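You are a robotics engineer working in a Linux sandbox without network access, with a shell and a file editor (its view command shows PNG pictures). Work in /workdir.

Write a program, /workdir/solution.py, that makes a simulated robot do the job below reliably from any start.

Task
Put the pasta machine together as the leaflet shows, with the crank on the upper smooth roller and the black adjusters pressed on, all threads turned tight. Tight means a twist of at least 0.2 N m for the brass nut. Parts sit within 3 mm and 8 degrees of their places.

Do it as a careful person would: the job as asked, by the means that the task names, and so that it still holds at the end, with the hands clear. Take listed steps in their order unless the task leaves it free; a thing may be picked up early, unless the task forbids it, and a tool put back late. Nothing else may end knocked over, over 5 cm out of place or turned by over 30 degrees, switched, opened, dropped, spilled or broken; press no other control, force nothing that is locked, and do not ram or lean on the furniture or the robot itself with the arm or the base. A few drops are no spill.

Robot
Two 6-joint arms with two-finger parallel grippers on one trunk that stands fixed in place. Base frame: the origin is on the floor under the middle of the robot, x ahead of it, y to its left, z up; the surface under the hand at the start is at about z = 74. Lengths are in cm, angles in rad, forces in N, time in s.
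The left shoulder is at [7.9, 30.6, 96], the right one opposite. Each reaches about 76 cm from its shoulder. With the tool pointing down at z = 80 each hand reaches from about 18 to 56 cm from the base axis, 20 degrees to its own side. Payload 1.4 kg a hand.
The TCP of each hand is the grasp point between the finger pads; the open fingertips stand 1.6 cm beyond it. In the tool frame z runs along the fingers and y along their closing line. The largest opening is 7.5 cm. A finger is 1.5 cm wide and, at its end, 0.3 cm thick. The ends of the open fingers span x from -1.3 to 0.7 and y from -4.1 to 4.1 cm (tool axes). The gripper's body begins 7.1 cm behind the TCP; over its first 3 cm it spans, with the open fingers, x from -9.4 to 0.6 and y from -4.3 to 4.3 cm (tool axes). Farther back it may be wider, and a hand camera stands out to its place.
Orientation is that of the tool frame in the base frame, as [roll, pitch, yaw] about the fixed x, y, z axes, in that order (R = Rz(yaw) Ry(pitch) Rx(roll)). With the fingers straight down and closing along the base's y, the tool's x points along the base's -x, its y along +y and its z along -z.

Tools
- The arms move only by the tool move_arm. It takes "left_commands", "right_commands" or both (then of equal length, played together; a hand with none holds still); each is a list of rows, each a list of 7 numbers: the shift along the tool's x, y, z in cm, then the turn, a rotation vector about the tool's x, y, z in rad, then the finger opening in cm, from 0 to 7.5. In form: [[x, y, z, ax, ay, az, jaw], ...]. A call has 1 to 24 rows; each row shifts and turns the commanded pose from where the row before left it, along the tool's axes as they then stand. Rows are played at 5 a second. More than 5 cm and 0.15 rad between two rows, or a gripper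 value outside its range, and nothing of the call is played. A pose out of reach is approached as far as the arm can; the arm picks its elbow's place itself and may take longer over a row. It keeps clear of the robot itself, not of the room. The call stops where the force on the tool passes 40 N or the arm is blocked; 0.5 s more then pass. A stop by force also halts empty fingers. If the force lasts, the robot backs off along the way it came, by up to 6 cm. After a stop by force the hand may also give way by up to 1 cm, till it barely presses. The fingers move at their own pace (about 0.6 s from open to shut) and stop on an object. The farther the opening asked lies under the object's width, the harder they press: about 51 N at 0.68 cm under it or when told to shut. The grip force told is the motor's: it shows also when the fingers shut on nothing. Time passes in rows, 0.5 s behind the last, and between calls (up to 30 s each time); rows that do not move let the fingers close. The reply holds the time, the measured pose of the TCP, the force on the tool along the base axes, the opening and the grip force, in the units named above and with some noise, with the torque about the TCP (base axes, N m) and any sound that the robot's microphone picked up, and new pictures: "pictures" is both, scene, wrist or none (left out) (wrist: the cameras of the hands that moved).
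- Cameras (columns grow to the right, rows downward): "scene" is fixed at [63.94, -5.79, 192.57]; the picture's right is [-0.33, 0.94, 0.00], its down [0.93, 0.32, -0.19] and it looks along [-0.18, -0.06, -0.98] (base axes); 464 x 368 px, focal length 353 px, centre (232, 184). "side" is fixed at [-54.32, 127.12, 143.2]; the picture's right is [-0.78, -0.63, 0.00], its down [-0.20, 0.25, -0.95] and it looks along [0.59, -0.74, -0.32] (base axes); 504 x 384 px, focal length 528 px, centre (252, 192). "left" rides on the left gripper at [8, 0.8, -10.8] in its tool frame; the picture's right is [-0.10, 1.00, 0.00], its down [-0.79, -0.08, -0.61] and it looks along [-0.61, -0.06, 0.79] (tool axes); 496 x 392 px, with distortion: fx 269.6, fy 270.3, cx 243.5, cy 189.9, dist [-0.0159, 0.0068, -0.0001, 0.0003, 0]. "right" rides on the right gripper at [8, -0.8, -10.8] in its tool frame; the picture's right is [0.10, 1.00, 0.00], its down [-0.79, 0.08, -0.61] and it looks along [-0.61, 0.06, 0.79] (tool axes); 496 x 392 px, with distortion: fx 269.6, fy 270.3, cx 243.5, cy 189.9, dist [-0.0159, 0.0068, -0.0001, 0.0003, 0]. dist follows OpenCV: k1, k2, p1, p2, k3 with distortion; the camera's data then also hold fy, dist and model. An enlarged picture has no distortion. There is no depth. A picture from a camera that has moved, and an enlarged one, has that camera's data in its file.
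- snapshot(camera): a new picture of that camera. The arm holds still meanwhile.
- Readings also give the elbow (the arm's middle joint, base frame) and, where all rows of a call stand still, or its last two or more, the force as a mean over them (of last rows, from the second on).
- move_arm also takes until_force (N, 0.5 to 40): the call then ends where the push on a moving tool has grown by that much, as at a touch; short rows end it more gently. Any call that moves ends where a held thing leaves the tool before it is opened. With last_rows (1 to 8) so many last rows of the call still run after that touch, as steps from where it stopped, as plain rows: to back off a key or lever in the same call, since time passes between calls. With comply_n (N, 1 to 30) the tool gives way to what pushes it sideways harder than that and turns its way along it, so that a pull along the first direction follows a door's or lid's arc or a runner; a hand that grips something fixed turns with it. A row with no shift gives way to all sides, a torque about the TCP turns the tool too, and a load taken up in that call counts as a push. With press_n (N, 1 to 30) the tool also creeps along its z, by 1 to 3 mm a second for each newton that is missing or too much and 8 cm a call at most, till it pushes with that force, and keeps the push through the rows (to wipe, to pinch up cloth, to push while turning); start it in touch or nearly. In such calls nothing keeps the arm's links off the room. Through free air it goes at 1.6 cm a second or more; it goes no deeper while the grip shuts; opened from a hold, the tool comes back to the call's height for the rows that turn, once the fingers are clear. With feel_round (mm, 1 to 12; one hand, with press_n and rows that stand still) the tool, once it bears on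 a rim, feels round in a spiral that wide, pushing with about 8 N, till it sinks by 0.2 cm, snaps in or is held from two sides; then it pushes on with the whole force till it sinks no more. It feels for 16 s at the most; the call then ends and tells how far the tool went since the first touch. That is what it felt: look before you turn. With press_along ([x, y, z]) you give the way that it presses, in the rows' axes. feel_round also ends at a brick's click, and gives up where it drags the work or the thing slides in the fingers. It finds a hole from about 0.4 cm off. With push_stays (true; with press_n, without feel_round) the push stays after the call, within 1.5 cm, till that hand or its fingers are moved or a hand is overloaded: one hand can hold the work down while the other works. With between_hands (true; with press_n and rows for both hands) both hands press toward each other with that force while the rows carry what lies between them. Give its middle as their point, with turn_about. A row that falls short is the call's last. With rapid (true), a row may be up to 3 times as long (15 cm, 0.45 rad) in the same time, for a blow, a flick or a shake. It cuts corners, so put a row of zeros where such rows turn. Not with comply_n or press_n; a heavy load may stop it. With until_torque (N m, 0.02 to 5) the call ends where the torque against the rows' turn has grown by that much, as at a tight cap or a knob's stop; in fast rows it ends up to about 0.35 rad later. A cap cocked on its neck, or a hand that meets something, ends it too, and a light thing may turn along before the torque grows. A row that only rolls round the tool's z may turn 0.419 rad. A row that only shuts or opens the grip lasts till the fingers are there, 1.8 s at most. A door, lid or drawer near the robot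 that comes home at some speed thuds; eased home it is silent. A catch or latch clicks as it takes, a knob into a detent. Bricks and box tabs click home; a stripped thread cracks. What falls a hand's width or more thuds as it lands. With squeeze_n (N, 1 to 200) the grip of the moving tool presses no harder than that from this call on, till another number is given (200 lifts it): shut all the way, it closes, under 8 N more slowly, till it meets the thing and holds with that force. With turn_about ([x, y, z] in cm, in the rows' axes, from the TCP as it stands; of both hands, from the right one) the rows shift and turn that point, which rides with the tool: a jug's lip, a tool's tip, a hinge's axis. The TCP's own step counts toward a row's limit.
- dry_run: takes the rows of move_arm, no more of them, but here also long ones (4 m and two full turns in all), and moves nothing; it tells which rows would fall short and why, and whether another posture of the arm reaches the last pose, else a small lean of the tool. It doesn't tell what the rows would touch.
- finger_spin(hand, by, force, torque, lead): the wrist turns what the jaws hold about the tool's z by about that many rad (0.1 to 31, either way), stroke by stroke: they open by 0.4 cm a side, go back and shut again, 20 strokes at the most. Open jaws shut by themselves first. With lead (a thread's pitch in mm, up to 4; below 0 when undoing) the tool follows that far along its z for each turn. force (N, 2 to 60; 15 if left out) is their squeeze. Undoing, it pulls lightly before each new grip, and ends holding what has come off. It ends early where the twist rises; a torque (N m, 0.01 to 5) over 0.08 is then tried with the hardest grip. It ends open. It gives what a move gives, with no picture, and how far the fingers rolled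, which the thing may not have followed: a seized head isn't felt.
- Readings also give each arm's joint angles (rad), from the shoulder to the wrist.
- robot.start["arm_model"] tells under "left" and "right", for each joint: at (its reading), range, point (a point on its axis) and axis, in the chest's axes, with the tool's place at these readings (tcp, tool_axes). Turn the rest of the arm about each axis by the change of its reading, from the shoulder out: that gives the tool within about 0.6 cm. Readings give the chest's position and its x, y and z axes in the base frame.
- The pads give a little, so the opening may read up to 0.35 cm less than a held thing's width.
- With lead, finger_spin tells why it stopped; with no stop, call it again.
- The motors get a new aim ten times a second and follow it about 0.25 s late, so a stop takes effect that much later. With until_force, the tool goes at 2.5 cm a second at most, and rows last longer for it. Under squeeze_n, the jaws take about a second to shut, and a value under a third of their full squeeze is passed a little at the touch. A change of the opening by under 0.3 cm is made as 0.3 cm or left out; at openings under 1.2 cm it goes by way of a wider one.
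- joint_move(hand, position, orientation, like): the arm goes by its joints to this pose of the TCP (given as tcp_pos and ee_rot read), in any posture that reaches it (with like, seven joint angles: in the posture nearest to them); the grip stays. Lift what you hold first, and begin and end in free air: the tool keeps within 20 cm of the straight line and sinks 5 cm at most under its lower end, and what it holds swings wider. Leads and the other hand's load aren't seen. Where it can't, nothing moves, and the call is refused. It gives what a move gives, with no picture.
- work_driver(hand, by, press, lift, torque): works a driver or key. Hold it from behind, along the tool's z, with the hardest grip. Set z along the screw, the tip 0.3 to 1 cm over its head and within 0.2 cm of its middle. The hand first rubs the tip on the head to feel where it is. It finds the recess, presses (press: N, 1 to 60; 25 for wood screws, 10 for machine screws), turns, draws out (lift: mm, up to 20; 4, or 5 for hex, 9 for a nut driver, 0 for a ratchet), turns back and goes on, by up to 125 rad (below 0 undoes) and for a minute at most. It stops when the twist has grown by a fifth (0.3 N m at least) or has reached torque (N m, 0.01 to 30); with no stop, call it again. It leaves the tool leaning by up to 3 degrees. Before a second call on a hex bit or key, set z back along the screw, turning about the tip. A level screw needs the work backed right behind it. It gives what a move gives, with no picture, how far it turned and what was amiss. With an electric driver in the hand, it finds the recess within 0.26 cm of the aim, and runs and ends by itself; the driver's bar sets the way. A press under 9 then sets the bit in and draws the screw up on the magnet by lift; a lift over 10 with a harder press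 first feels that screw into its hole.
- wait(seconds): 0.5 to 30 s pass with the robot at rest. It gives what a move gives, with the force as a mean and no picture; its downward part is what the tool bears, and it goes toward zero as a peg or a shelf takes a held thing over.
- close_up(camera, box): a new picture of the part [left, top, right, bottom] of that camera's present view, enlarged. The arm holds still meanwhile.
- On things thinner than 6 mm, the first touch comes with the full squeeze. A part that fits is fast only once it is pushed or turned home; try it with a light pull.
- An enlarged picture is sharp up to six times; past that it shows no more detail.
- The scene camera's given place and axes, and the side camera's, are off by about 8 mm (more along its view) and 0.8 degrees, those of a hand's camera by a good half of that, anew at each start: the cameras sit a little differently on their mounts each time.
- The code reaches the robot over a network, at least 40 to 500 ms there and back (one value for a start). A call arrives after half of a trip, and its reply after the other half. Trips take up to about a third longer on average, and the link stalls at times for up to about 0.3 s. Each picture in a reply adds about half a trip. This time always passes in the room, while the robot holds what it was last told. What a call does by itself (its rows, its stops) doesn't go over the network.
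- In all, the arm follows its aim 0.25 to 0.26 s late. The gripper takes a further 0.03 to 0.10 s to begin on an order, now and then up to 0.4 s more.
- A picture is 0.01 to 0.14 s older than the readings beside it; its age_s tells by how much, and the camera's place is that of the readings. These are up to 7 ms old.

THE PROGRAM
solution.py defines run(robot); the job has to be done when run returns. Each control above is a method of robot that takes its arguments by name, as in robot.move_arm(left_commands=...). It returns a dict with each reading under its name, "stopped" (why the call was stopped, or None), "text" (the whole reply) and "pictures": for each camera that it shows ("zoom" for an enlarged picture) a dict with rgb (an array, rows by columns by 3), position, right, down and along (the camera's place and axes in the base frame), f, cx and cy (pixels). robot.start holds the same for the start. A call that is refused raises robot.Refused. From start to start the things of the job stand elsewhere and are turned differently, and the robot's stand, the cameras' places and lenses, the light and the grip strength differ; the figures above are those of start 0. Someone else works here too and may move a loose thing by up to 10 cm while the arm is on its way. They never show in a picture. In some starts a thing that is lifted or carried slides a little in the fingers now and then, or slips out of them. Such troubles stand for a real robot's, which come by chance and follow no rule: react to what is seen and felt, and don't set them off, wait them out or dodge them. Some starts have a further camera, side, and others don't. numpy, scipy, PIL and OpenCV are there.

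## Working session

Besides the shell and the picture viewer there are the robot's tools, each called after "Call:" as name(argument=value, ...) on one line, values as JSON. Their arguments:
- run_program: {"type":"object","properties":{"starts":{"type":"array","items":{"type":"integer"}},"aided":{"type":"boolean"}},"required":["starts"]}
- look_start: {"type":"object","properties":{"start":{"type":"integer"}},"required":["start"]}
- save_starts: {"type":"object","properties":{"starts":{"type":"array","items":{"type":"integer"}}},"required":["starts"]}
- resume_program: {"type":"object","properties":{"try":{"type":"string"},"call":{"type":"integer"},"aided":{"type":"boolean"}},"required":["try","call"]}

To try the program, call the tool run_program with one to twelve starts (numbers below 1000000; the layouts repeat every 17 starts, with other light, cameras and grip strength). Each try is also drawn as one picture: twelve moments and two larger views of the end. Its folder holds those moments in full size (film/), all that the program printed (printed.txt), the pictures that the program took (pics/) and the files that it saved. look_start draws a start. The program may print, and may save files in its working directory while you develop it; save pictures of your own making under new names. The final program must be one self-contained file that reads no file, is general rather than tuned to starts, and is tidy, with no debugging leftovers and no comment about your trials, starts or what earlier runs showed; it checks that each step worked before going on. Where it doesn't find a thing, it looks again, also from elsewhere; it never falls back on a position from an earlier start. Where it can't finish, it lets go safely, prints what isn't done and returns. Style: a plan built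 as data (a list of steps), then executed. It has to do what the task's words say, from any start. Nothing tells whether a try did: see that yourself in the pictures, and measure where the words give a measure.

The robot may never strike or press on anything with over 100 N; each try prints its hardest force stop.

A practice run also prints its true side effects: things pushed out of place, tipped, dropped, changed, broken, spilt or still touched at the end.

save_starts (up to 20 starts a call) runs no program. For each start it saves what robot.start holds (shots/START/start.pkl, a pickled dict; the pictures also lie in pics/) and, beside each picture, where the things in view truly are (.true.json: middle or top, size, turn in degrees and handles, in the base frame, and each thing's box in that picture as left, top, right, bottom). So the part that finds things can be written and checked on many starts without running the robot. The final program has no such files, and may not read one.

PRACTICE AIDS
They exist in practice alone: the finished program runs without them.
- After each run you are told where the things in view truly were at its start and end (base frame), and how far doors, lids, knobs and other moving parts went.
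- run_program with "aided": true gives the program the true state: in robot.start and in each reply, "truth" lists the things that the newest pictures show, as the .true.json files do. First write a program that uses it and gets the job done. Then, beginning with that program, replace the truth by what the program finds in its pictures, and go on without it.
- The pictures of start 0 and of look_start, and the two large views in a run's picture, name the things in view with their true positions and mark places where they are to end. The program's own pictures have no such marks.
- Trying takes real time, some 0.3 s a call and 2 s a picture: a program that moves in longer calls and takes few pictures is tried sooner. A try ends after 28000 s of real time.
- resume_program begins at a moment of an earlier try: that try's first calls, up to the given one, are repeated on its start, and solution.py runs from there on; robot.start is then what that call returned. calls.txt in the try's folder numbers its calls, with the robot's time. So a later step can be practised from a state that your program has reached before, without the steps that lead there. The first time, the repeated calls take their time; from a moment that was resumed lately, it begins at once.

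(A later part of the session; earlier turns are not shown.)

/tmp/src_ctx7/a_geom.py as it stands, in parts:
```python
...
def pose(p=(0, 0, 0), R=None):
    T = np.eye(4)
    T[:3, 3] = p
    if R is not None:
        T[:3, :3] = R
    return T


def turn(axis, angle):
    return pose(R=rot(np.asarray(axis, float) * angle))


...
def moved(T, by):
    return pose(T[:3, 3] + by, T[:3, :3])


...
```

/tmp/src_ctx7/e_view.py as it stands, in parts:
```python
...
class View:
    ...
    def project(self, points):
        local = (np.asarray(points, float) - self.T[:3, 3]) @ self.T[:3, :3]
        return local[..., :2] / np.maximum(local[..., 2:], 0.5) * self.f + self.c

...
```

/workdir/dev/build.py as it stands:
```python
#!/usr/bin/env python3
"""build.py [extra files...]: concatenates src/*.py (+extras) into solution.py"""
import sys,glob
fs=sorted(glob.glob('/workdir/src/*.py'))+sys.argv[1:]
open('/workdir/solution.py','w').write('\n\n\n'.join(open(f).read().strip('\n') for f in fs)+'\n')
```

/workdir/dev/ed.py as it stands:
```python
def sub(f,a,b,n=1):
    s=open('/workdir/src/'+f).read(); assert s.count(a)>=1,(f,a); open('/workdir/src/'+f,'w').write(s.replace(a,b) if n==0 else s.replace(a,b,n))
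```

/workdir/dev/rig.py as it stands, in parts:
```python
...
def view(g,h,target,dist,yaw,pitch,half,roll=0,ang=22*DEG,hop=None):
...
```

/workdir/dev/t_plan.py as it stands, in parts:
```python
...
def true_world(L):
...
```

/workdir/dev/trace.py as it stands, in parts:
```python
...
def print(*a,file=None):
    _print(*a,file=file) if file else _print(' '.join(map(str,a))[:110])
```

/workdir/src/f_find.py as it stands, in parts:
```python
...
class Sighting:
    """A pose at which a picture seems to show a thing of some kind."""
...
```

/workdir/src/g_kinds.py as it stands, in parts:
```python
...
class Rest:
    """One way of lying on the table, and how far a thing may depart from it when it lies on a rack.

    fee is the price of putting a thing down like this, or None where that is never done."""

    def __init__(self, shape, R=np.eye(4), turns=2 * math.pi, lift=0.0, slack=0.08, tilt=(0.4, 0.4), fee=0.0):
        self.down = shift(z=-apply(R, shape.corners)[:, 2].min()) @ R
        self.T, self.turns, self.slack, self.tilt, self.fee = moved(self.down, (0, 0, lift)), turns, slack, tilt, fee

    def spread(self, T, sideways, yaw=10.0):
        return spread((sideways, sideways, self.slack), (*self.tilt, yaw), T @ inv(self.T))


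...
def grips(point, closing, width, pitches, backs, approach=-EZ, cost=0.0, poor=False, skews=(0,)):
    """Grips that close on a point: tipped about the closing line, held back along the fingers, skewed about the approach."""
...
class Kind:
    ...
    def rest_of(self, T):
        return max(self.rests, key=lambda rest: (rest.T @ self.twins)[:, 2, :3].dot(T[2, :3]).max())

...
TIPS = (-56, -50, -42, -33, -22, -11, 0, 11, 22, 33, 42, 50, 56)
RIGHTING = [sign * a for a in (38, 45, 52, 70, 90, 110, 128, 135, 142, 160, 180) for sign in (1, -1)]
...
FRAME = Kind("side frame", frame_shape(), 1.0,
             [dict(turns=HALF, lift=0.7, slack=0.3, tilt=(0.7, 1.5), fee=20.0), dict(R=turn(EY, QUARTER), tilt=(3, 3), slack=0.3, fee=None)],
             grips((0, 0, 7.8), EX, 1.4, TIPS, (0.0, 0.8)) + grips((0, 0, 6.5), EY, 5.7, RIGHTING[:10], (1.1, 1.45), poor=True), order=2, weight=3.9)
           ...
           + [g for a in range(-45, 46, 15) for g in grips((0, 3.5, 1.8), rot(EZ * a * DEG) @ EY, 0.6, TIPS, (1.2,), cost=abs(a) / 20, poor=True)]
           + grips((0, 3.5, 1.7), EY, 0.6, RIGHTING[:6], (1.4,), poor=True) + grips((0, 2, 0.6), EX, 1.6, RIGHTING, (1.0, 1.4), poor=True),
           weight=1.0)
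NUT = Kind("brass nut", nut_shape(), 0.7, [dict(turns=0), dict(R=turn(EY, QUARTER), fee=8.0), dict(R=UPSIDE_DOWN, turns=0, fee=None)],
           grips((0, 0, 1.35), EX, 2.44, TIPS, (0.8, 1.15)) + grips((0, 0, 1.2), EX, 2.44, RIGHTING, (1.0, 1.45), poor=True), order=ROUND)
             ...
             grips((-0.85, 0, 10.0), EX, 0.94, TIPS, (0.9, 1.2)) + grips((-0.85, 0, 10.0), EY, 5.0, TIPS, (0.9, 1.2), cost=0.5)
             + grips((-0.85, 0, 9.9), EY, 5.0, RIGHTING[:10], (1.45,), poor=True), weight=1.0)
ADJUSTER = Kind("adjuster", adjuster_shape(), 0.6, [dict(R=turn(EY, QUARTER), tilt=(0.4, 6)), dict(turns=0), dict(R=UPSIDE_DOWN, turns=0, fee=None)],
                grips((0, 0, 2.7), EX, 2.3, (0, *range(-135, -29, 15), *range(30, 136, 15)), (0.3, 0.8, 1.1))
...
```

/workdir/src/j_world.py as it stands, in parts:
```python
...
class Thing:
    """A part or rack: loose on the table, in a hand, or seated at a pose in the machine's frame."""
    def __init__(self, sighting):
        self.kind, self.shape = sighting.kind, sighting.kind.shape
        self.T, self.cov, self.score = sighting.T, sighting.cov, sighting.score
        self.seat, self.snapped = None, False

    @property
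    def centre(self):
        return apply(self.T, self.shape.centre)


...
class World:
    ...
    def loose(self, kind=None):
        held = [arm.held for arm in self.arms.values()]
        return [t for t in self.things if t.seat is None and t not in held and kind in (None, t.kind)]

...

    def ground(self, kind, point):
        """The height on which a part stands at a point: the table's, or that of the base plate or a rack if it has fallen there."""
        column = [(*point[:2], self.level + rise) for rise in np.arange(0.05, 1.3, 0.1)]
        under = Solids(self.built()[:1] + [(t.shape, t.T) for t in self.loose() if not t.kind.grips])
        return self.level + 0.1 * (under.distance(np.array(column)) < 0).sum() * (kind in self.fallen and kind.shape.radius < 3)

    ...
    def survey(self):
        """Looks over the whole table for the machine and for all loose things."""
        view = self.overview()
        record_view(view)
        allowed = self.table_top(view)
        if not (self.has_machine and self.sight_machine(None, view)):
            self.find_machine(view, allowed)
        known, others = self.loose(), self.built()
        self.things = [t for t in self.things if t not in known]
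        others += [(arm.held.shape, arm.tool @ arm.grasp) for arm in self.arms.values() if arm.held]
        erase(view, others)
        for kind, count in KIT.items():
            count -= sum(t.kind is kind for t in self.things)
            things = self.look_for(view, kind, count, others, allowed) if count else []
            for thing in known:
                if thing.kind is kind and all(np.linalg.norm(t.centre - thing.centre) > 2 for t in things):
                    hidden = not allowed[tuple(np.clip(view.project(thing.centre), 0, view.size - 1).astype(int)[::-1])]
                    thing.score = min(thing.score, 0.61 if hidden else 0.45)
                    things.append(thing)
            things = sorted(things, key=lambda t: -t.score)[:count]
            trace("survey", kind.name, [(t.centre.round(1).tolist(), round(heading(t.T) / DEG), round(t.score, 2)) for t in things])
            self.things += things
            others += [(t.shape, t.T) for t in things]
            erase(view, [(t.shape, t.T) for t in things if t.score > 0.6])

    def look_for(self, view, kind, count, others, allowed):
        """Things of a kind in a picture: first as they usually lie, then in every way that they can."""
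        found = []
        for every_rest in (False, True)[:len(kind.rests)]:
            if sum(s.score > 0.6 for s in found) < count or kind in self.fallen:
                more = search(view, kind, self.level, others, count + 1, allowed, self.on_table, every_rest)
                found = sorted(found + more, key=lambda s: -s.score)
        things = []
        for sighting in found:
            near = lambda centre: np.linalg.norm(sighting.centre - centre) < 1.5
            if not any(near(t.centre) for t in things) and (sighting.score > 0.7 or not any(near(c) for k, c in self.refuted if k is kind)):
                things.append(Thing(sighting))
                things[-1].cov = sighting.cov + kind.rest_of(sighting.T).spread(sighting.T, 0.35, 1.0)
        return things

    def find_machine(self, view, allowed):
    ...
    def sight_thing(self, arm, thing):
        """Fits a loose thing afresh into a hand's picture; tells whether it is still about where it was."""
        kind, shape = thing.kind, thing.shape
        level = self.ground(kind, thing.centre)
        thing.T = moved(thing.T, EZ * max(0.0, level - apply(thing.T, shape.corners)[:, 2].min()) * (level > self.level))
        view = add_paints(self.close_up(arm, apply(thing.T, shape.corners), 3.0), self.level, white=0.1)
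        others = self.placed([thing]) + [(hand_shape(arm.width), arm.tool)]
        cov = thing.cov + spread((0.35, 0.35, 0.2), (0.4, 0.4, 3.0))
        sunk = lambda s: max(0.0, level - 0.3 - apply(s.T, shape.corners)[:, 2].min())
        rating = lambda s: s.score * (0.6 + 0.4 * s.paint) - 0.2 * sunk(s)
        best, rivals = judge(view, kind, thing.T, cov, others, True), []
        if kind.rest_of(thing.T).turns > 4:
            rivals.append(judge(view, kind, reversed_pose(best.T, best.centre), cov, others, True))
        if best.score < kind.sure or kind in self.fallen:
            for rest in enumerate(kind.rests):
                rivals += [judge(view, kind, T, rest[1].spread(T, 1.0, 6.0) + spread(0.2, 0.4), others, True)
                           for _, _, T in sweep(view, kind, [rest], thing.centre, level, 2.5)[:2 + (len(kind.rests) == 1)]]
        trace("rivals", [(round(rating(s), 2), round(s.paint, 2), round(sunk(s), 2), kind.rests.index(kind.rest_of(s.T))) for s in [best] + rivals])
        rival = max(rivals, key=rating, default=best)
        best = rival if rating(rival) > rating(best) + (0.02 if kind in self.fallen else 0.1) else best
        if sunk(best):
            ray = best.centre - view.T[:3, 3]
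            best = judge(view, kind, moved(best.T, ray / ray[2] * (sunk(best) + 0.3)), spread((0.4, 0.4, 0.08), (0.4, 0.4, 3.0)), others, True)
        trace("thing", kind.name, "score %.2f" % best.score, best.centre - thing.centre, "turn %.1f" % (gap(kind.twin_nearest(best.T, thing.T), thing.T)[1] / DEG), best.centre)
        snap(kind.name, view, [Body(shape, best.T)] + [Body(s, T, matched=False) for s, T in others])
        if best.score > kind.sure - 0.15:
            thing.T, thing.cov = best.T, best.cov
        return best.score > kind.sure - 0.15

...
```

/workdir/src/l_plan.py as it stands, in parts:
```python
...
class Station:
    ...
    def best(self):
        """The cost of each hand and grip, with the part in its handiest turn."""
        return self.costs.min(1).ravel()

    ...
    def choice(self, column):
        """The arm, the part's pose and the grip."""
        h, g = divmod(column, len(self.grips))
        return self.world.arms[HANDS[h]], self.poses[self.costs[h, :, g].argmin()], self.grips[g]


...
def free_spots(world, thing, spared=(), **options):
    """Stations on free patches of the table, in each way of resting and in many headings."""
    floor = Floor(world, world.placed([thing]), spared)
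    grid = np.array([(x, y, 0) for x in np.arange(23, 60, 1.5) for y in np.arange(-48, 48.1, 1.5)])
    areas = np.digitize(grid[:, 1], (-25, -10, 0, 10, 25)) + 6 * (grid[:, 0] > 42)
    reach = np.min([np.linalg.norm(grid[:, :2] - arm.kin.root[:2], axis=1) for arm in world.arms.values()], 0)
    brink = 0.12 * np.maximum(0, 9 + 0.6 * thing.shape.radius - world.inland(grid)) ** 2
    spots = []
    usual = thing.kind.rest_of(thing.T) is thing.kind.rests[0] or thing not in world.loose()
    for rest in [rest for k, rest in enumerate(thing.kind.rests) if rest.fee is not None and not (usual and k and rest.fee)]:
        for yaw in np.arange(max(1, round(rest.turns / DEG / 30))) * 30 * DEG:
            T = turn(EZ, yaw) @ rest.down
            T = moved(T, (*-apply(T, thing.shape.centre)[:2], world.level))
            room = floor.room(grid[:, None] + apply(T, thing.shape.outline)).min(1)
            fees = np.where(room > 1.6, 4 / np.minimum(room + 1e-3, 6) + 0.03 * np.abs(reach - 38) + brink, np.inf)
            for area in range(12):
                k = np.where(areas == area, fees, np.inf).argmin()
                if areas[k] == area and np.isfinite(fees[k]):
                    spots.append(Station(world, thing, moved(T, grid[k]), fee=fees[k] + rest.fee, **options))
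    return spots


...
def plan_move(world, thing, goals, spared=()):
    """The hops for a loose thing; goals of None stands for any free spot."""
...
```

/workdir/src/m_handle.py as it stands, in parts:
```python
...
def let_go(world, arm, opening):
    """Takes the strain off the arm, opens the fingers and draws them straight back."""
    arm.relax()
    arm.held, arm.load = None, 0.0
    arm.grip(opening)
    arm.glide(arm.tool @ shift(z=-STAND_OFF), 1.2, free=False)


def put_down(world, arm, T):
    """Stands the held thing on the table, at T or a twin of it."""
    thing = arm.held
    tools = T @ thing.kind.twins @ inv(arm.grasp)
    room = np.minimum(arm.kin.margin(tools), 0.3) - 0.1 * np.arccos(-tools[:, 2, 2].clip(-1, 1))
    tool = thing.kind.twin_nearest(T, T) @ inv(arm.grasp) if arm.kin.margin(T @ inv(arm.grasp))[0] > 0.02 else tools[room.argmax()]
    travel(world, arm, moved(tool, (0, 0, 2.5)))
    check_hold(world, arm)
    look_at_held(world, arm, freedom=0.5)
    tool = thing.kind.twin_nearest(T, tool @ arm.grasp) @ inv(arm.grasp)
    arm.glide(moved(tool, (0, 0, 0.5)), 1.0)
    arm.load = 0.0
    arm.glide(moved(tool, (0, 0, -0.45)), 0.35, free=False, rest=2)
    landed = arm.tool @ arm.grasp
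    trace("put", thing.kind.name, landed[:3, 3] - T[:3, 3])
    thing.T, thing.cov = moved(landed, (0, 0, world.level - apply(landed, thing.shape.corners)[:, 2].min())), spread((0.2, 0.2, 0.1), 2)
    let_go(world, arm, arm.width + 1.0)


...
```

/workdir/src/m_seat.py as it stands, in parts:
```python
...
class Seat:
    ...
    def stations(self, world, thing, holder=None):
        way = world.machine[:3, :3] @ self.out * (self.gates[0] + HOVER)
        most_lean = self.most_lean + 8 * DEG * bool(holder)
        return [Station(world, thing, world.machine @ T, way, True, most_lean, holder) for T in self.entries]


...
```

```bash
cd /workdir/dev && python3 - <<'E'
from ed import sub
sub('j_world.py','''        self.seat, self.snapped = None, False
''','''        self.seat, self.snapped, self.fell = None, False, False
''')
sub('j_world.py','''    def ground(self, kind, point):
        """The height on which a part stands at a point: the table's, or that of the base plate or a rack if it has fallen there."""
        column = [(*point[:2], self.level + rise) for rise in np.arange(0.05, 1.3, 0.1)]
''','''    def ground(self, thing):
        """The height on which a part stands: the table's, or that of the base plate or a rack if it has fallen there."""
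        column = [(*thing.centre[:2], self.level + rise) for rise in np.arange(0.05, 1.3, 0.1)]
''')
sub('j_world.py','''(kind in self.fallen and kind.shape.radius < 3)''','''(thing.fell and thing.shape.radius < 3)''')
sub('j_world.py','''self.ground(kind, thing.centre)''','''self.ground(thing)''')
sub('j_world.py','''        if best.score < kind.sure or kind in self.fallen:''','''        if best.score < kind.sure or thing.fell:''')
sub('j_world.py','''(0.02 if kind in self.fallen else 0.1)''','''(0.02 if thing.fell else 0.1)''')
sub('j_world.py','''            for thing in known:
                if thing.kind is kind and all(np.linalg.norm(t.centre - thing.centre) > 2 for t in things):
                    hidden = not allowed[tuple(np.clip(view.project(thing.centre), 0, view.size - 1).astype(int)[::-1])]
                    thing.score = min(thing.score, 0.61 if hidden else 0.45)
                    things.append(thing)
''','''            for thing in [t for t in known if t.kind is kind]:
                anew = next((t for t in things if np.linalg.norm(t.centre - thing.centre) < 2), None)
                if anew is None:
                    hidden = not allowed[tuple(np.clip(view.project(thing.centre), 0, view.size - 1).astype(int)[::-1])]
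                    thing.score = min(thing.score, 0.61 if hidden else 0.45)
                    things.append(thing)
                elif thing.score > 0.6 and not thing.fell:
                    anew.fell = False
                    if kind.rest_of(anew.T) is not kind.rest_of(thing.T) and np.linalg.norm(anew.centre - thing.centre) < 0.8:
                        things[things.index(anew)] = thing
''')
sub('j_world.py','''                things[-1].cov = sighting.cov + kind.rest_of(sighting.T).spread(sighting.T, 0.35, 1.0)
''','''                things[-1].cov = sighting.cov + kind.rest_of(sighting.T).spread(sighting.T, 0.35, 1.0)
                things[-1].fell = kind in self.fallen
''')
sub('m_handle.py''','''    let_go(world, arm, arm.width + 1.0)
''','''    thing.fell, thing.score = False, 1.0
    let_go(world, arm, arm.width + 1.0)
''')
E
cat > t_rest.py <<'E'
from t_plan import *
def test(kind,L=0):
    seat=[s for s in SEATS if s.kind is kind][0]
    for n,rest in enumerate(kind.rests):
        res=[]; t0=time.time()
        for xy,yaw in (((36,-22),0.3),((40,20),2.0),((52,24),4.0),((35,-30),5.2)):
            w=true_world(L); w.calibration.machine=pose((42,0,74),rot(EZ*QUARTER)); w.things=[]
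            for s in SEATS[:SEATS.index(seat)]:
                t=Thing(Sighting(s.kind,np.eye(4),None,1)); t.seat=s.T; w.things.append(t)
            th=Thing(Sighting(kind,moved(turn(EZ,yaw)@rest.down,(*xy,74)),spread(.1,1),1)); w.things.append(th)
            ch=plan_move(w,th,seat.stations(w,th))
            res.append('-' if ch is None else '>'.join('%d:%.0f/%.0f'%(kind.rests.index(kind.rest_of(a.choice(c)[1])),*[math.degrees(math.acos(-(s.choice(c)[1]@s.choice(c)[2].T)[2,2])) for s in (a,b)]) for a,c,b in ch))
        print(kind.name,n,res,'%.1fs'%((time.time()-t0)/4),flush=True)
for k in sys.argv[1:]: test(globals()[k])
E
(python3 t_rest.py FRAME BLOCK NUT > /tmp/a.txt 2>&1 &  python3 t_rest.py BAR GUARD ADJUSTER > /tmp/b.txt 2>&1; wait); cat /tmp/a.txt /tmp/b.txt
```

```text
side frame 0 ['0:22/22', '0:50/50>0:22/22', '0:56/56>0:22/22', '0:22/22'] 0.3s
side frame 1 ['-', '1:38/52>0:22/22', '1:45/45>0:22/22', '1:20/70>0:22/22'] 0.4s
slide block 0 ['0:11/11', '0:33/33', '0:33/33', '0:11/11'] 0.4s
slide block 1 ['1:34/56', '1:0/0>1:34/56', '1:48/42>0:33/33', '1:48/42>0:11/11'] 2.0s
slide block 2 ['-', '2:40/50>0:11/11', '2:45/57>0:11/11', '2:36/54>0:11/11'] 4.5s
slide block 3 ['3:52/38>1:34/56', '3:52/38>1:34/56', '3:52/38>1:34/56', '3:52/38>1:34/56'] 2.0s
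brass nut 0 ['0:0/0', '0:42/42>0:0/0', '0:42/42>0:0/0', '0:0/0'] 3.3s
brass nut 1 ['1:0/0>1:40/50>0:0/0', '1:40/50>0:0/0', '1:0/0>1:40/50>0:0/0', '1:40/50>0:0/0'] 6.3s
brass nut 2 ['2:52/38>1:40/50>0:0/0', '2:52/38>1:40/50>0:0/0', '2:52/38>1:40/50>0:0/0', '2:52/38>1:40/50>0:0/0'] 9.2s
top bar 0 ['0:11/11', '0:22/22', '0:50/50>0:11/11', '0:0/0>0:11/11'] 1.4s
top bar 1 ['-', '1:38/52>0:11/11', '-', '1:38/52>0:11/11'] 1.0s
top bar 2 ['2:34/90>4:80/42>0:11/11', '-', '-', '2:38/52>0:11/11'] 1.7s
top bar 3 ['3:44/52>4:34/56', '3:51/45>4:34/56', '-', '3:26/70>4:34/56'] 0.9s
top bar 4 ['4:34/56', '4:0/0>4:34/56', '4:90/45>0:11/11', '4:82/33>0:11/11'] 1.6s
gear guard 0 ['0:22/22', '0:50/50>0:22/22', '0:56/56>0:11/11', '0:22/22'] 0.5s
gear guard 1 ['-', '1:34/56>0:22/22', '-', '1:20/70>0:22/22'] 0.5s
gear guard 2 ['-', '-', '-', '2:38/52>0:22/22'] 0.2s
gear guard 3 ['3:34/56>0:22/22', '-', '3:90/70>0:22/22', '-'] 0.4s
gear guard 4 ['4:40/50>0:22/22', '4:34/56>0:11/11', '-', '-'] 0.3s
adjuster 0 ['0:0/0>0:45/45>1:0/0', '0:30/60>1:0/0', '0:0/0>0:45/45>1:0/0', '0:30/60>1:0/0'] 4.3s
adjuster 1 ['1:0/0', '1:45/45>1:0/0', '1:45/45>1:0/0', '1:0/0'] 1.7s
adjuster 2 ['2:52/38>0:30/60>1:0/0', '2:52/38>0:30/60>1:0/0', '2:52/38>0:30/60>1:0/0', '2:52/38>0:30/60>1:0/0'] 10.0s
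```

```bash
cd /workdir/dev && python3 - <<'E'
from ed import sub
sub('g_kinds.py','''fee is the price of putting a thing down like this, or None where that is never done.''','''fee is the price of putting a thing down like this.''')
sub('g_kinds.py','fee=None','fee=12.0',0)
sub('l_plan.py','''    usual = thing.kind.rest_of(thing.T) is thing.kind.rests[0] or thing not in world.loose()
    for rest in [rest for k, rest in enumerate(thing.kind.rests) if rest.fee is not None and not (usual and k and rest.fee)]:
''','''    usual = [rest for k, rest in enumerate(thing.kind.rests) if not (k and rest.fee)]
    for rest in usual if thing.kind.rest_of(thing.T) in usual else thing.kind.rests:
''')
E
(python3 t_rest.py FRAME BLOCK  > /tmp/a.txt 2>&1 &  python3 t_rest.py BAR GUARD  > /tmp/b.txt 2>&1; wait); cat /tmp/a.txt /tmp/b.txt | cut -c1-150; cd ..; python3 dev/build.py dev/trace.py
```

```text
side frame 0 ['0:22/22', '0:50/50>0:22/22', '0:56/56>0:22/22', '0:22/22'] 0.2s
side frame 1 ['1:0/0>1:20/70>0:22/22', '1:38/52>0:22/22', '1:45/45>0:22/22', '1:20/70>0:22/22'] 0.7s
slide block 0 ['0:11/11', '0:33/33', '0:33/33', '0:11/11'] 0.3s
slide block 1 ['1:34/56', '1:0/0>1:34/56', '1:48/42>0:33/33', '1:48/42>0:11/11'] 2.3s
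slide block 2 ['2:0/0>2:36/54>0:11/11', '2:40/50>0:11/11', '2:45/57>0:11/11', '2:36/54>0:11/11'] 9.5s
slide block 3 ['3:52/38>1:34/56', '3:52/38>1:34/56', '3:52/38>1:34/56', '3:52/38>1:34/56'] 2.6s
top bar 0 ['0:11/11', '0:22/22', '0:50/50>0:11/11', '0:0/0>0:11/11'] 1.0s
top bar 1 ['-', '1:38/52>0:11/11', '-', '1:38/52>0:11/11'] 1.2s
top bar 2 ['2:38/38>2:52/38>0:11/11', '-', '-', '2:38/52>0:11/11'] 1.5s
top bar 3 ['3:44/52>4:34/56', '3:51/45>4:34/56', '3:14/14>3:51/45>4:34/56', '3:26/70>4:34/56'] 2.0s
top bar 4 ['4:34/56', '4:0/0>4:34/56', '4:90/45>0:11/11', '4:82/33>0:11/11'] 2.1s
gear guard 0 ['0:22/22', '0:50/50>0:22/22', '0:56/56>0:11/11', '0:22/22'] 0.5s
gear guard 1 ['1:0/0>1:34/56', '1:34/56>0:22/22', '1:0/0>1:48/42', '1:20/70>0:22/22'] 1.9s
gear guard 2 ['2:0/0>2:34/56>0:22/22', '-', '-', '2:38/52>0:22/22'] 1.2s
gear guard 3 ['3:34/56>0:22/22', '-', '3:90/70>0:22/22', '-'] 0.9s
gear guard 4 ['4:40/50>0:22/22', '4:34/56>0:11/11', '-', '-'] 1.0s
```

```bash
cd /workdir/dev && python3 - <<'E'
from ed import sub
sub('g_kinds.py''','''RIGHTING[:10], (1.45,), poor=True), weight=1.0)''','''RIGHTING[:10], (1.45,), poor=True)
             + grips((-0.85, 0, 10.0), EX, 0.94, RIGHTING[6:10], (0.9,), poor=True), weight=1.0)''')
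sub('g_kinds.py''','''RIGHTING, (1.0, 1.4), poor=True),
           weight=1.0)''','''RIGHTING, (1.0, 1.4), poor=True)
           + [g for side in (1, -1) for g in grips((0, 0, 0.6), EZ, 1.2, TIPS[2:-2], (1.1,), approach=side * EX, poor=True)],
           weight=1.0)''')
E
python3 t_rest.py BAR GUARD | cut -c1-150; cd ..; python3 dev/build.py dev/trace.py
```

```text
top bar 0 ['0:11/11', '0:22/22', '0:50/50>0:11/11', '0:0/0>0:11/11'] 0.9s
top bar 1 ['1:0/0>1:52/38>0:11/11', '1:38/52>0:11/11', '1:0/0>1:52/38>0:11/11', '1:38/52>0:11/11'] 2.5s
top bar 2 ['2:0/0>2:38/52>0:11/11', '2:0/0>2:38/52>0:11/11', '2:11/11>2:38/52>0:11/11', '2:38/52>0:11/11'] 2.7s
top bar 3 ['3:44/52>4:34/56', '3:51/45>4:34/56', '3:14/14>3:51/45>4:34/56', '3:26/70>4:34/56'] 1.7s
top bar 4 ['4:34/56', '4:0/0>4:34/56', '4:90/45>0:11/11', '4:82/33>0:11/11'] 2.2s
gear guard 0 ['0:22/22', '0:50/50>0:22/22', '0:56/56>0:11/11', '0:22/22'] 0.5s
gear guard 1 ['1:0/0>1:34/56', '1:34/56>0:22/22', '1:0/0>1:48/42', '1:20/70>0:22/22'] 1.7s
gear guard 2 ['2:0/0>2:34/56>0:22/22', '-', '-', '2:38/52>0:22/22'] 1.1s
gear guard 3 ['3:34/56>0:22/22', '3:0/0>3:34/56>0:22/22', '3:90/70>0:22/22', '3:0/0>3:48/42>0:22/22'] 1.9s
gear guard 4 ['4:40/50>0:22/22', '4:34/56>0:11/11', '-', '4:0/0>4:48/42>0:22/22'] 1.2s
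```

Call:
run_program(starts=[52,53,54,55,56,57])

```text
start 52: the program ran to its end; ended at 1327 s after 770 calls; force stops 0; side effects: none; picture: runs/041_start52/film.png
truly, at the start (base frame, cm): machine base middle [59.0, 14.0, 80.6], turned -81.0 degrees; smooth roller middle [39.7, 46.3, 76.6], turned -103.0 degrees; ribbed roller middle [46.1, 44.9, 76.6], turned -103.0 degrees; smooth roller middle [59.0, 50.1, 75.5], turned 36.0 degrees; ribbed roller middle [33.4, 47.7, 76.6], turned -103.0 degrees; slide block middle [44.7, 12.1, 75.0], turned -59.0 degrees; slide block middle [40.6, 20.9, 75.0], turned -87.0 degrees; side frame middle [54.7, -14.0, 79.9], turned -90.0 degrees; top bar middle [34.2, -12.9, 76.3], turned -110.0 degrees; slide block middle [30.7, 14.4, 75.0], turned 76.0 degrees; slide block middle [45.5, -6.3, 75.0], turned 95.0 degrees; side frame middle [54.7, -21.0, 79.9], turned -90.0 degrees; top bar middle [65.7, -6.5, 75.1], turned -80.0 degrees; gear guard middle [65.7, 33.8, 79.4], turned -101.0 degrees; crank handle middle [41.7, 3.8, 75.0], turned -78.0 degrees; brass nut middle [61.6, -28.5, 74.9], turned -106.0 degrees
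truly, at the end (base frame, cm): machine base middle [42.3, 5.6, 80.6], turned -100.0 degrees; smooth roller middle [39.7, 46.3, 76.6], turned -103.0 degrees; ribbed roller middle [46.1, 44.9, 76.6], turned -103.0 degrees; smooth roller middle [59.0, 50.1, 75.5], turned 36.0 degrees; ribbed roller middle [33.4, 47.7, 76.6], turned -103.0 degrees; slide block middle [47.7, 31.6, 75.0], turned -90.0 degrees; slide block middle [59.6, 43.5, 75.0], turned -89.0 degrees; side frame middle [41.3, -0.2, 80.3], turned -100.0 degrees; top bar middle [34.2, -12.9, 76.3], turned -110.0 degrees; slide block middle [30.7, 14.4, 75.0], turned 76.0 degrees; slide block middle [44.0, -30.1, 75.0], turned 90.0 degrees; side frame middle [43.4, 12.1, 80.3], turned -100.0 degrees; top bar middle [65.7, -6.5, 75.1], turned -80.0 degrees; gear guard middle [65.7, 33.8, 79.4], turned -101.0 degrees; crank handle middle [38.4, 28.5, 75.0], turned -30.0 degrees; brass nut middle [61.6, -28.5, 74.9], turned -106.0 degrees
bring the base within reach: the adjuster slipped out of the fingers
fit the side frame at the crank end: the machine is not where it was
fit the side frame at the crank end: the machine is not where it was
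fit the side frame at the crank end: the machine is not where it was
fit the side frame at the crank end: the machine is not where it was
fit the side frame at the crank end: the machine is not where it was
fit the side frame at the crank end: the machine is not where it was
fit the side frame at the crank end: the machine is not where it was
fit the side frame at the crank end: the machine is not where it was
not done: fit the side frame at the crank end; fit the lower smooth roller; fit the lower ribbed roller; fit t

start 53: the program ran to its end; ended at 1521 s after 827 calls; force stops 0; side effects: none; picture: runs/041_start53/film.png
truly, at the start (base frame, cm): machine base middle [45.5, 2.8, 80.6], turned -90.0 degrees; smooth roller middle [35.2, 31.5, 76.6], turned -90.0 degrees; ribbed roller middle [41.7, 31.5, 76.6], turned -90.0 degrees; smooth roller middle [48.2, 31.5, 76.6], turned -90.0 degrees; ribbed roller middle [28.7, 31.5, 76.6], turned -90.0 degrees; slide block middle [33.7, 13.7, 75.0], turned -24.0 degrees; slide block middle [27.6, 16.7, 75.0], turned 135.0 degrees; side frame middle [58.3, -24.1, 79.9], turned -115.0 degrees; top bar middle [29.6, -15.5, 75.1], turned -116.0 degrees; slide block middle [32.9, 7.6, 75.0], turned 166.0 degrees; slide block middle [41.1, -12.7, 75.0], turned -22.0 degrees; side frame middle [55.3, -30.5, 79.9], turned -115.0 degrees; top bar middle [38.1, -38.4, 75.1], turned -19.0 degrees; gear guard middle [58.0, 26.8, 79.4], turned -10.0 degrees; crank handle middle [29.5, -2.8, 75.0], turned -91.0 degrees; brass nut middle [58.1, 4.0, 74.9], turned 162.0 degrees
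truly, at the end (base frame, cm): machine base middle [44.0, 2.6, 80.6], turned -95.0 degrees; smooth roller middle [47.4, 0.2, 82.1], turned -94.0 degrees; ribbed roller middle [40.5, 0.7, 82.1], turned -95.0 degrees; smooth roller middle [47.4, 0.1, 79.5], turned -95.0 degrees; ribbed roller middle [40.4, 0.7, 79.5], turned -95.0 degrees; slide block middle [48.1, 8.9, 83.6], turned 86.0 degrees; slide block middle [46.8, -7.7, 83.6], turned 85.0 degrees; side frame middle [43.3, -7.4, 80.3], turned -95.0 degrees; top bar middle [44.6, 9.1, 85.8], turned -94.0 degrees; slide block middle [41.1, 9.4, 83.6], turned -95.0 degrees; slide block middle [39.8, -7.1, 83.6], turned -94.0 degrees; side frame middle [44.6, 9.1, 80.3], turned -95.0 degrees; top bar middle [43.3, -7.5, 85.8], turned -95.0 degrees; gear guard middle [44.9, 12.1, 80.6], turned -94.0 degrees; crank handle middle [46.5, -12.3, 79.2], turned -95.0 degrees; brass nut middle [44.6, 9.1, 86.9], turned 91.0 degrees
fit the brass nut at the crank end: the brass nut is not where it was
fit the crank: the crank slipped out of the fingers
the pasta machine is put together

start 54: the program ran to its end; ended at 1271 s after 577 calls; force stops 0; side effects: pm frame0 is still touched; picture: runs/041_start54/film.png
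truly, at the start (base frame, cm): machine base middle [57.3, 5.9, 80.6], turned -92.0 degrees; smooth roller middle [44.0, 38.6, 76.6], turned -85.0 degrees; ribbed roller middle [50.5, 39.1, 76.6], turned -85.0 degrees; smooth roller middle [63.4, 46.7, 75.5], turned 43.0 degrees; ribbed roller middle [37.5, 38.0, 76.6], turned -85.0 degrees; slide block middle [40.6, 24.5, 75.0], turned -6.0 degrees; slide block middle [45.8, 10.5, 75.0], turned -22.0 degrees; side frame middle [60.2, -20.1, 79.9], turned -93.0 degrees; top bar middle [43.3, -20.8, 76.3], turned -88.0 degrees; slide block middle [44.4, -9.0, 75.0], turned 2.0 degrees; slide block middle [44.4, 19.4, 75.0], turned -94.0 degrees; side frame middle [59.9, -27.0, 79.9], turned -93.0 degrees; top bar middle [41.9, -26.8, 76.3], turned -103.0 degrees; gear guard middle [66.6, 26.5, 79.4], turned 119.0 degrees; crank handle middle [40.8, 1.5, 75.0], turned -90.0 degrees; brass nut middle [56.2, -12.5, 74.9], turned -134.0 degrees
truly, at the end (base frame, cm): machine base middle [42.3, 5.6, 80.6], turned -103.0 degrees; smooth roller middle [44.0, 38.6, 76.6], turned -85.0 degrees; ribbed roller middle [50.5, 39.1, 76.6], turned -85.0 degrees; smooth roller middle [63.4, 46.7, 75.5], turned 43.0 degrees; ribbed roller middle [37.5, 38.0, 76.6], turned -85.0 degrees; slide block middle [40.6, 24.5, 75.0], turned -6.0 degrees; slide block middle [50.3, 26.0, 75.0], turned -29.0 degrees; side frame middle [44.1, 12.0, 93.4], turned -104.0 degrees; top bar middle [43.3, -20.8, 76.3], turned -88.0 degrees; slide block middle [43.7, -39.6, 75.0], turned -92.0 degrees; slide block middle [44.4, 19.4, 75.0], turned -94.0 degrees; side frame middle [59.9, -27.1, 79.9], turned -93.0 degrees; top bar middle [41.9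, -26.8, 76.3], turned -103.0 degrees; gear guard middle [66.6, 26.5, 79.4], turned 119.0 degrees; crank handle middle [52.5, -39.8, 75.0], turned 178.0 degrees; brass nut middle [56.2, -12.5, 74.9], turned -134.0 degrees
fit the side frame at the guard end: the side frame at the guard end does not go in
fit the side frame at the guard end: the side frame at the guard end does not go in
fit the side frame at the guard end: the side frame at the guard end does not go in
fit the side frame at the guard end: there is no place to put the side frame
fit the side frame at the guard end: there is no place to put the side frame
fit the side frame at the guard end: there is no place to put the side frame
fit the side frame at the guard end: there is no place to put the side frame
fit the side frame at the guard end: there is no place to put the side frame
while letting go: there is no place to put the side frame
not done: fit the side frame at the guard end; fit the side frame at the crank end; fit the lower smooth rolle

start 55: the program ran to its end; ended at 1800 s after 940 calls; force stops 0; side effects: none; picture: runs/041_start55/film.png
truly, at the start (base frame, cm): machine base middle [45.9, 8.5, 80.6], turned -90.0 degrees; smooth roller middle [38.0, 37.9, 76.6], turned -94.0 degrees; ribbed roller middle [63.4, 20.7, 75.3], turned -91.0 degrees; smooth roller middle [54.6, 40.0, 75.5], turned -113.0 degrees; ribbed roller middle [31.6, 38.3, 76.6], turned -94.0 degrees; slide block middle [45.7, 25.0, 75.0], turned -81.0 degrees; slide block middle [34.6, 16.6, 75.0], turned 17.0 degrees; side frame middle [61.1, -19.9, 79.9], turned -94.0 degrees; top bar middle [38.3, -37.2, 75.1], turned 103.0 degrees; slide block middle [25.4, 17.3, 75.0],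 turned 92.0 degrees; slide block middle [56.9, 19.3, 75.0], turned 120.0 degrees; side frame middle [60.6, -26.9, 79.9], turned -94.0 degrees; top bar middle [24.4, -30.5, 75.1], turned 2.0 degrees; gear guard middle [60.5, -3.7, 79.4], turned -130.0 degrees; crank handle middle [31.4, 6.2, 75.0], turned -107.0 degrees; brass nut middle [46.0, -14.6, 74.9], turned -11.0 degrees
truly, at the end (base frame, cm): machine base middle [37.4, 7.7, 80.6], turned -91.0 degrees; smooth roller middle [40.9, 5.3, 79.5], turned -91.0 degrees; ribbed roller middle [34.0, 5.4, 82.1], turned -91.0 degrees; smooth roller middle [40.9, 5.5, 82.1], turned -91.0 degrees; ribbed roller middle [33.9, 5.3, 79.5], turned -91.0 degrees; slide block middle [41.0, 14.2, 83.6], turned -91.0 degrees; slide block middle [34.1, 14.3, 83.6], turned -91.0 degrees; side frame middle [37.5, 14.2, 80.3], turned 89.0 degrees; top bar middle [37.5, 14.3, 85.8], turned -91.0 degrees; slide block middle [40.8, -2.4, 83.6], turned -91.0 degrees; slide block middle [33.9, -2.3, 83.6], turned 90.0 degrees; side frame middle [37.3, -2.4, 80.3], turned -90.0 degrees; top bar middle [37.4, -2.4, 85.8], turned -91.0 degrees; gear guard middle [37.5, 17.2, 80.6], turned -91.0 degrees; crank handle middle [40.8, -7.1, 79.2], turned -91.0 degrees; brass nut middle [37.3, -2.4, 86.9], turned -176.0 degrees
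fit the side frame at the guard end: the side frame slipped out of the fingers
fit the adjuster at the crank end: the adjuster is not where it was
the pasta machine is put together

start 56: the program ran to its end; ended at 2013 s after 970 calls; force stops 0; side effects: none; picture: runs/041_start56/film.png
truly, at the start (base frame, cm): machine base middle [51.3, -1.9, 80.6], turned -90.0 degrees; smooth roller middle [39.1, 23.7, 76.6], turned -94.0 degrees; ribbed roller middle [45.6, 23.3, 76.6], turned -94.0 degrees; smooth roller middle [56.6, 30.7, 75.3], turned 98.0 degrees; ribbed roller middle [32.6, 24.1, 76.6], turned -94.0 degrees; slide block middle [33.7, -17.5, 75.0], turned -127.0 degrees; slide block middle [53.1, -18.8, 75.0], turned 60.0 degrees; side frame middle [57.5, -27.8, 79.9], turned -80.0 degrees; top bar middle [40.4, -24.4, 76.3], turned 61.0 degrees; slide block middle [59.8, 14.3, 75.0], turned -68.0 degrees; slide block middle [65.5, 7.9, 75.0], turned -143.0 degrees; side frame middle [58.7, -34.7, 79.9], turned -80.0 degrees; top bar middle [37.9, -30.8, 76.3], turned -124.0 degrees; gear guard middle [63.5, -3.4, 79.4], turned 166.0 degrees; crank handle middle [37.2, -9.9, 75.0], turned -83.0 degrees; brass nut middle [39.5, 5.9, 74.9], turned -13.0 degrees
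truly, at the end (base frame, cm): machine base middle [38.9, -1.7, 80.6], turned -89.0 degrees; smooth roller middle [42.4, -4.0, 79.5], turned -89.0 degrees; ribbed roller middle [35.5, -4.2, 79.5], turned -89.0 degrees; smooth roller middle [42.4, -3.9, 82.1], turned -89.0 degrees; ribbed roller middle [35.4, -4.2, 82.1], turned -89.0 degrees; slide block middle [35.5, -11.9, 83.6], turned -89.0 degrees; slide block middle [42.3, 4.8, 83.6], turned 91.0 degrees; side frame middle [38.8, 4.8, 80.3], turned -89.0 degrees; top bar middle [38.9, -11.8, 85.8], turned -90.0 degrees; slide block middle [35.3, 4.7, 83.6], turned -89.0 degrees; slide block middle [42.5, -11.7, 83.6], turned -89.0 degrees; side frame middle [39.0, -11.8, 80.3], turned -89.0 degrees; top bar middle [38.8, 4.8, 85.8], turned -90.0 degrees; gear guard middle [38.8, 7.7, 80.6], turned -89.0 degrees; crank handle middle [42.5, -16.5, 79.2], turned -89.0 degrees; brass nut middle [39.0, -11.8, 86.9], turned 34.0 degrees
fit the side frame at the guard end: the right arm finds no free way
fit the rear slide block at the crank end: the rear slide block at the crank end has shifted too far in the fi
the pasta machine is put together

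start 57: the program ran to its end; ended at 205 s after 118 calls; force stops 0; side effects: none; picture: runs/041_start57/film.png
truly, at the start (base frame, cm): machine base middle [51.9, 10.6, 80.6], turned -89.0 degrees; smooth roller middle [37.7, 39.0, 76.6], turned -92.0 degrees; ribbed roller middle [44.2, 38.8, 76.6], turned -92.0 degrees; smooth roller middle [50.7, 38.6, 76.6], turned -92.0 degrees; ribbed roller middle [31.2, 39.2, 76.6], turned -92.0 degrees; slide block middle [34.8, 16.2, 75.0], turned 72.0 degrees; slide block middle [39.8, 12.7, 75.0], turned 12.0 degrees; side frame middle [60.0, -15.5, 79.9], turned -71.0 degrees; top bar middle [59.8, -11.2, 75.1], turned -67.0 degrees; slide block middle [62.8, 35.2, 75.0], turned -25.0 degrees; slide block middle [33.9, 8.6, 75.0], turned 105.0 degrees; side frame middle [62.3, -22.1, 79.9], turned -71.0 degrees; top bar middle [52.5, -36.4, 75.1], turned -175.0 degrees; gear guard middle [65.9, 6.8, 79.4], turned 29.0 degrees; crank handle middle [37.2, -6.6, 75.0], turned -87.0 degrees; brass nut middle [47.5, -24.4, 74.9], turned 162.0 degrees
truly, at the end (base frame, cm): machine base middle [51.9, 10.6, 80.6], turned -89.0 degrees; smooth roller middle [37.7, 39.0, 76.6], turned -92.0 degrees; ribbed roller middle [44.2, 38.8, 76.6], turned -92.0 degrees; smooth roller middle [50.7, 38.6, 76.6], turned -92.0 degrees; ribbed roller middle [31.2, 39.2, 76.6], turned -92.0 degrees; slide block middle [34.8, 16.2, 75.0], turned 72.0 degrees; slide block middle [59.2, 43.1, 75.0], turned 90.0 degrees; side frame middle [60.0, -15.5, 79.9], turned -71.0 degrees; top bar middle [59.8, -11.2, 75.1], turned -67.0 degrees; slide block middle [62.8, 35.2, 75.0], turned -25.0 degrees;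 slide block middle [33.9, 8.6, 75.0], turned 105.0 degrees; side frame middle [62.3, -22.1, 79.9], turned -71.0 degrees; top bar middle [52.5, -36.4, 75.1], turned -175.0 degrees; gear guard middle [65.9, 6.8, 79.4], turned 29.0 degrees; crank handle middle [42.1, -43.0, 75.0], turned 121.0 degrees; brass nut middle [47.5, -24.4, 74.9], turned 162.0 degrees
bring the base within reach: the brass nut is not where it was
bring the base within reach: it found no way there; nothing moved
bring the base within reach: it found no way there; nothing moved
bring the base within reach: it found no way there; nothing moved
bring the base within reach: it found no way there; nothing moved
bring the base within reach: it found no way there; nothing moved
bring the base within reach: it found no way there; nothing moved
bring the base within reach: it found no way there; nothing moved
while letting go: it found no way there; nothing moved
not done: bring the base within reach; gather the far parts; fit the side frame at the guard end; fit the side
```

View /workdir/runs/041_start56/film.png

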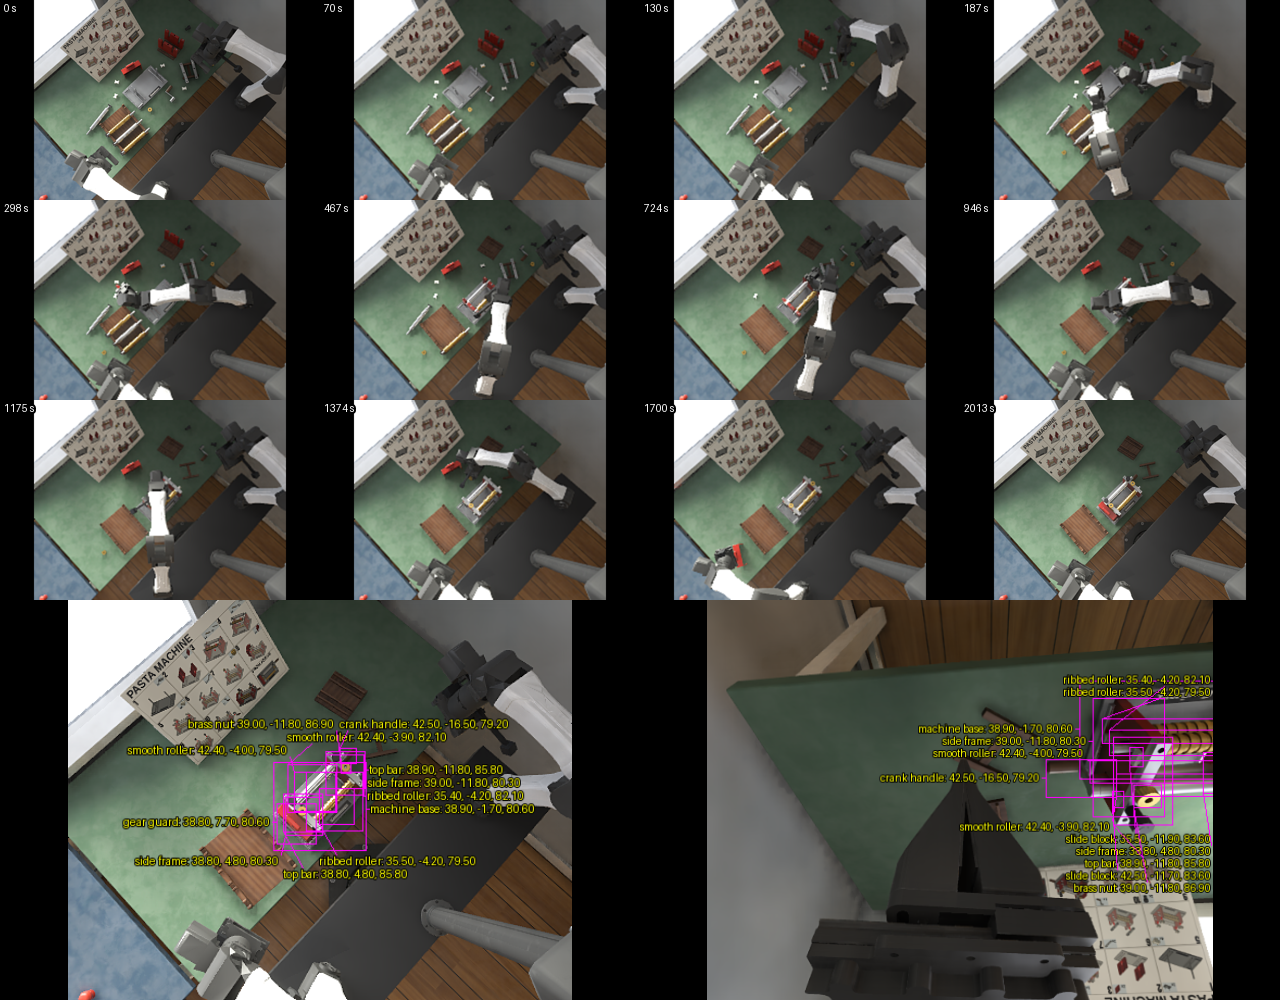

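```bash
cd /workdir; grep -E "END" runs/041_*/log.txt; echo; grep -E "^c(9[0-9]|10[0-9]|11[0-9]) " runs/041_start57/log.txt | grep -v survey | cut -c1-220 | head -30; tail -5 runs/041_start57/calls.txt | cut -c1-250
```

```text
runs/041_start52/log.txt:c770 p437 t1327 END real 1514 cpu 268 rss 459
runs/041_start53/log.txt:c827 p188 t1521 END real 2169 cpu 119 rss 383
runs/041_start54/log.txt:c577 p144 t1271 END real 1727 cpu 71 rss 525
runs/041_start55/log.txt:c940 p237 t1800 END real 2369 cpu 173 rss 505
runs/041_start56/log.txt:c970 p221 t2013 END real 2604 cpu 145 rss 581
runs/041_start57/log.txt:c118 p48 t204 END real 174 cpu 32 rss 536

c102 p48 t182 sight None support 0.85 seen 881 strain 0.1 [-0.02 -0.01 -0.04] [ 0.01 -0.02  0.  ]
c102 p48 t182 STEP bring the base within reach
c102 p48 t182 berth [43.    0.   73.98] -90.0
c103 p48 t196 TEXT ['left hand out of reach, approached as far as the arm can: row 1 (row 1: the arm would meet the other arm; short by 1.4 cm and 0.07 rad)'] None
c104 p48 t196 TROUBLE it found no way there; nothing moved Traceback (most recent call last):
c106 p48 t197 TROUBLE it found no way there; nothing moved Traceback (most recent call last):
c108 p48 t198 TROUBLE it found no way there; nothing moved Traceback (most recent call last):
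c110 p48 t199 TROUBLE it found no way there; nothing moved Traceback (most recent call last):
c112 p48 t201 TROUBLE it found no way there; nothing moved Traceback (most recent call last):
c114 p48 t202 TROUBLE it found no way there; nothing moved Traceback (most recent call last):
c116 p48 t203 TROUBLE it found no way there; nothing moved Traceback (most recent call last):
c118 p48 t204 END real 174 cpu 32 rss 536
106 199.3 s wait
107 200.6 s wait
108 201.9 s wait
109 203.2 s wait
110 204.4 s wait
```

```bash
cd /workdir; grep -v "survey\|CHECK" runs/041_start57/log.txt | sed -n '/c5[0-9] /,/^c103/p' | cut -c1-200 | tail -14; grep "survey brass" runs/041_start57/log.txt | cut -c1-200; python3 - <<'E'
import pickle,numpy as np
np.set_printoptions(precision=2,suppress=True)
f=open('/workdir/runs/041_start57/rec.pkl','rb'); out=[]
try:
    while 1: out.append(pickle.load(f))
except EOFError: pass
for a in [a for a in out if a[0]=='friction'][-6:]: print(a[1],a[2])
E
```

```text
c72 p31 t141 held slide block support 0.86 seen 152 [0.01 0.03 0.05] [-0.01 -1.87  0.09] width 2.32
c74 p32 t146 held slide block support 0.89 seen 158 [0.01 0.   0.02] [ 0.02  0.55 -0.08] width 2.32
c76 p32 t150 put slide block [ 0.06  0.08 -0.29]
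c82 p33 t167 rivals [(np.float64(0.5), np.float64(1.0), 0.0, 0), (np.float64(0.5), np.float64(1.0), 0.0, 0), (np.float64(0.4), np.float64(1.0), 0.0, 1), (np.float64(0.37), np.float64(1.0), 0.0, 1), (n
c82 p33 t167 thing brass nut score 0.62 [-0.36  0.28 -0.11] turn 179.9 [44.74 -8.93 74.84]
c82 p33 t167 pick right brass nut off 2.55 179.9 room -29.18 margin -1.64
c84 p34 t172 rivals [(np.float64(0.49), np.float64(1.0), 0.0, 2), (np.float64(0.5), np.float64(1.0), 0.0, 0), (np.float64(0.34), np.float64(1.0), 0.0, 1), (np.float64(0.32), np.float64(1.0), 0.0, 1), 
c84 p34 t172 thing brass nut score 0.49 [ 0.04 -0.42 -0.02] turn 0.0 [44.77 -9.35 74.82]
c84 p34 t172 TROUBLE the brass nut is not where it was 
c87 p34 t182 TEXT ['right hand out of reach, approached as far as the arm can: row 12 (row 12: the arm would meet the other arm; short by 3.4 cm and 0.087 rad)'] None
c102 p48 t182 sight None support 0.85 seen 881 strain 0.1 [-0.02 -0.01 -0.04] [ 0.01 -0.02  0.  ]
c102 p48 t182 STEP bring the base within reach
c102 p48 t182 berth [43.    0.   73.98] -90.0
c103 p48 t196 TEXT ['left hand out of reach, approached as far as the arm can: row 1 (row 1: the arm would meet the other arm; short by 1.4 cm and 0.07 rad)'] None
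c18 p14 t9 survey brass nut [([46.9, -24.9, 75.0], 0, np.float64(0.88)), ([45.8, -9.9, 75.0], 0, np.float64(0.83))]
c102 p48 t182 survey brass nut [([46.5, -24.2, 74.9], 0, np.float64(0.87)), ([45.1, -9.2, 74.9], 0, np.float64(0.83))]
left [-0.26  1.03  1.03  0.68  1.5  -0.28]
left [-0.25  1.04  1.09  0.6   1.49 -0.28]
left [-0.18 -0.27  1.97  1.28  1.58 -0.03]
right [ 0.6   0.84  1.33  0.93  1.6  -1.34]
right [ 0.9   0.99  1.39  0.87  2.24 -1.31]
left [ 1.46 -0.4   2.04  1.34  1.59 -0.04]
```

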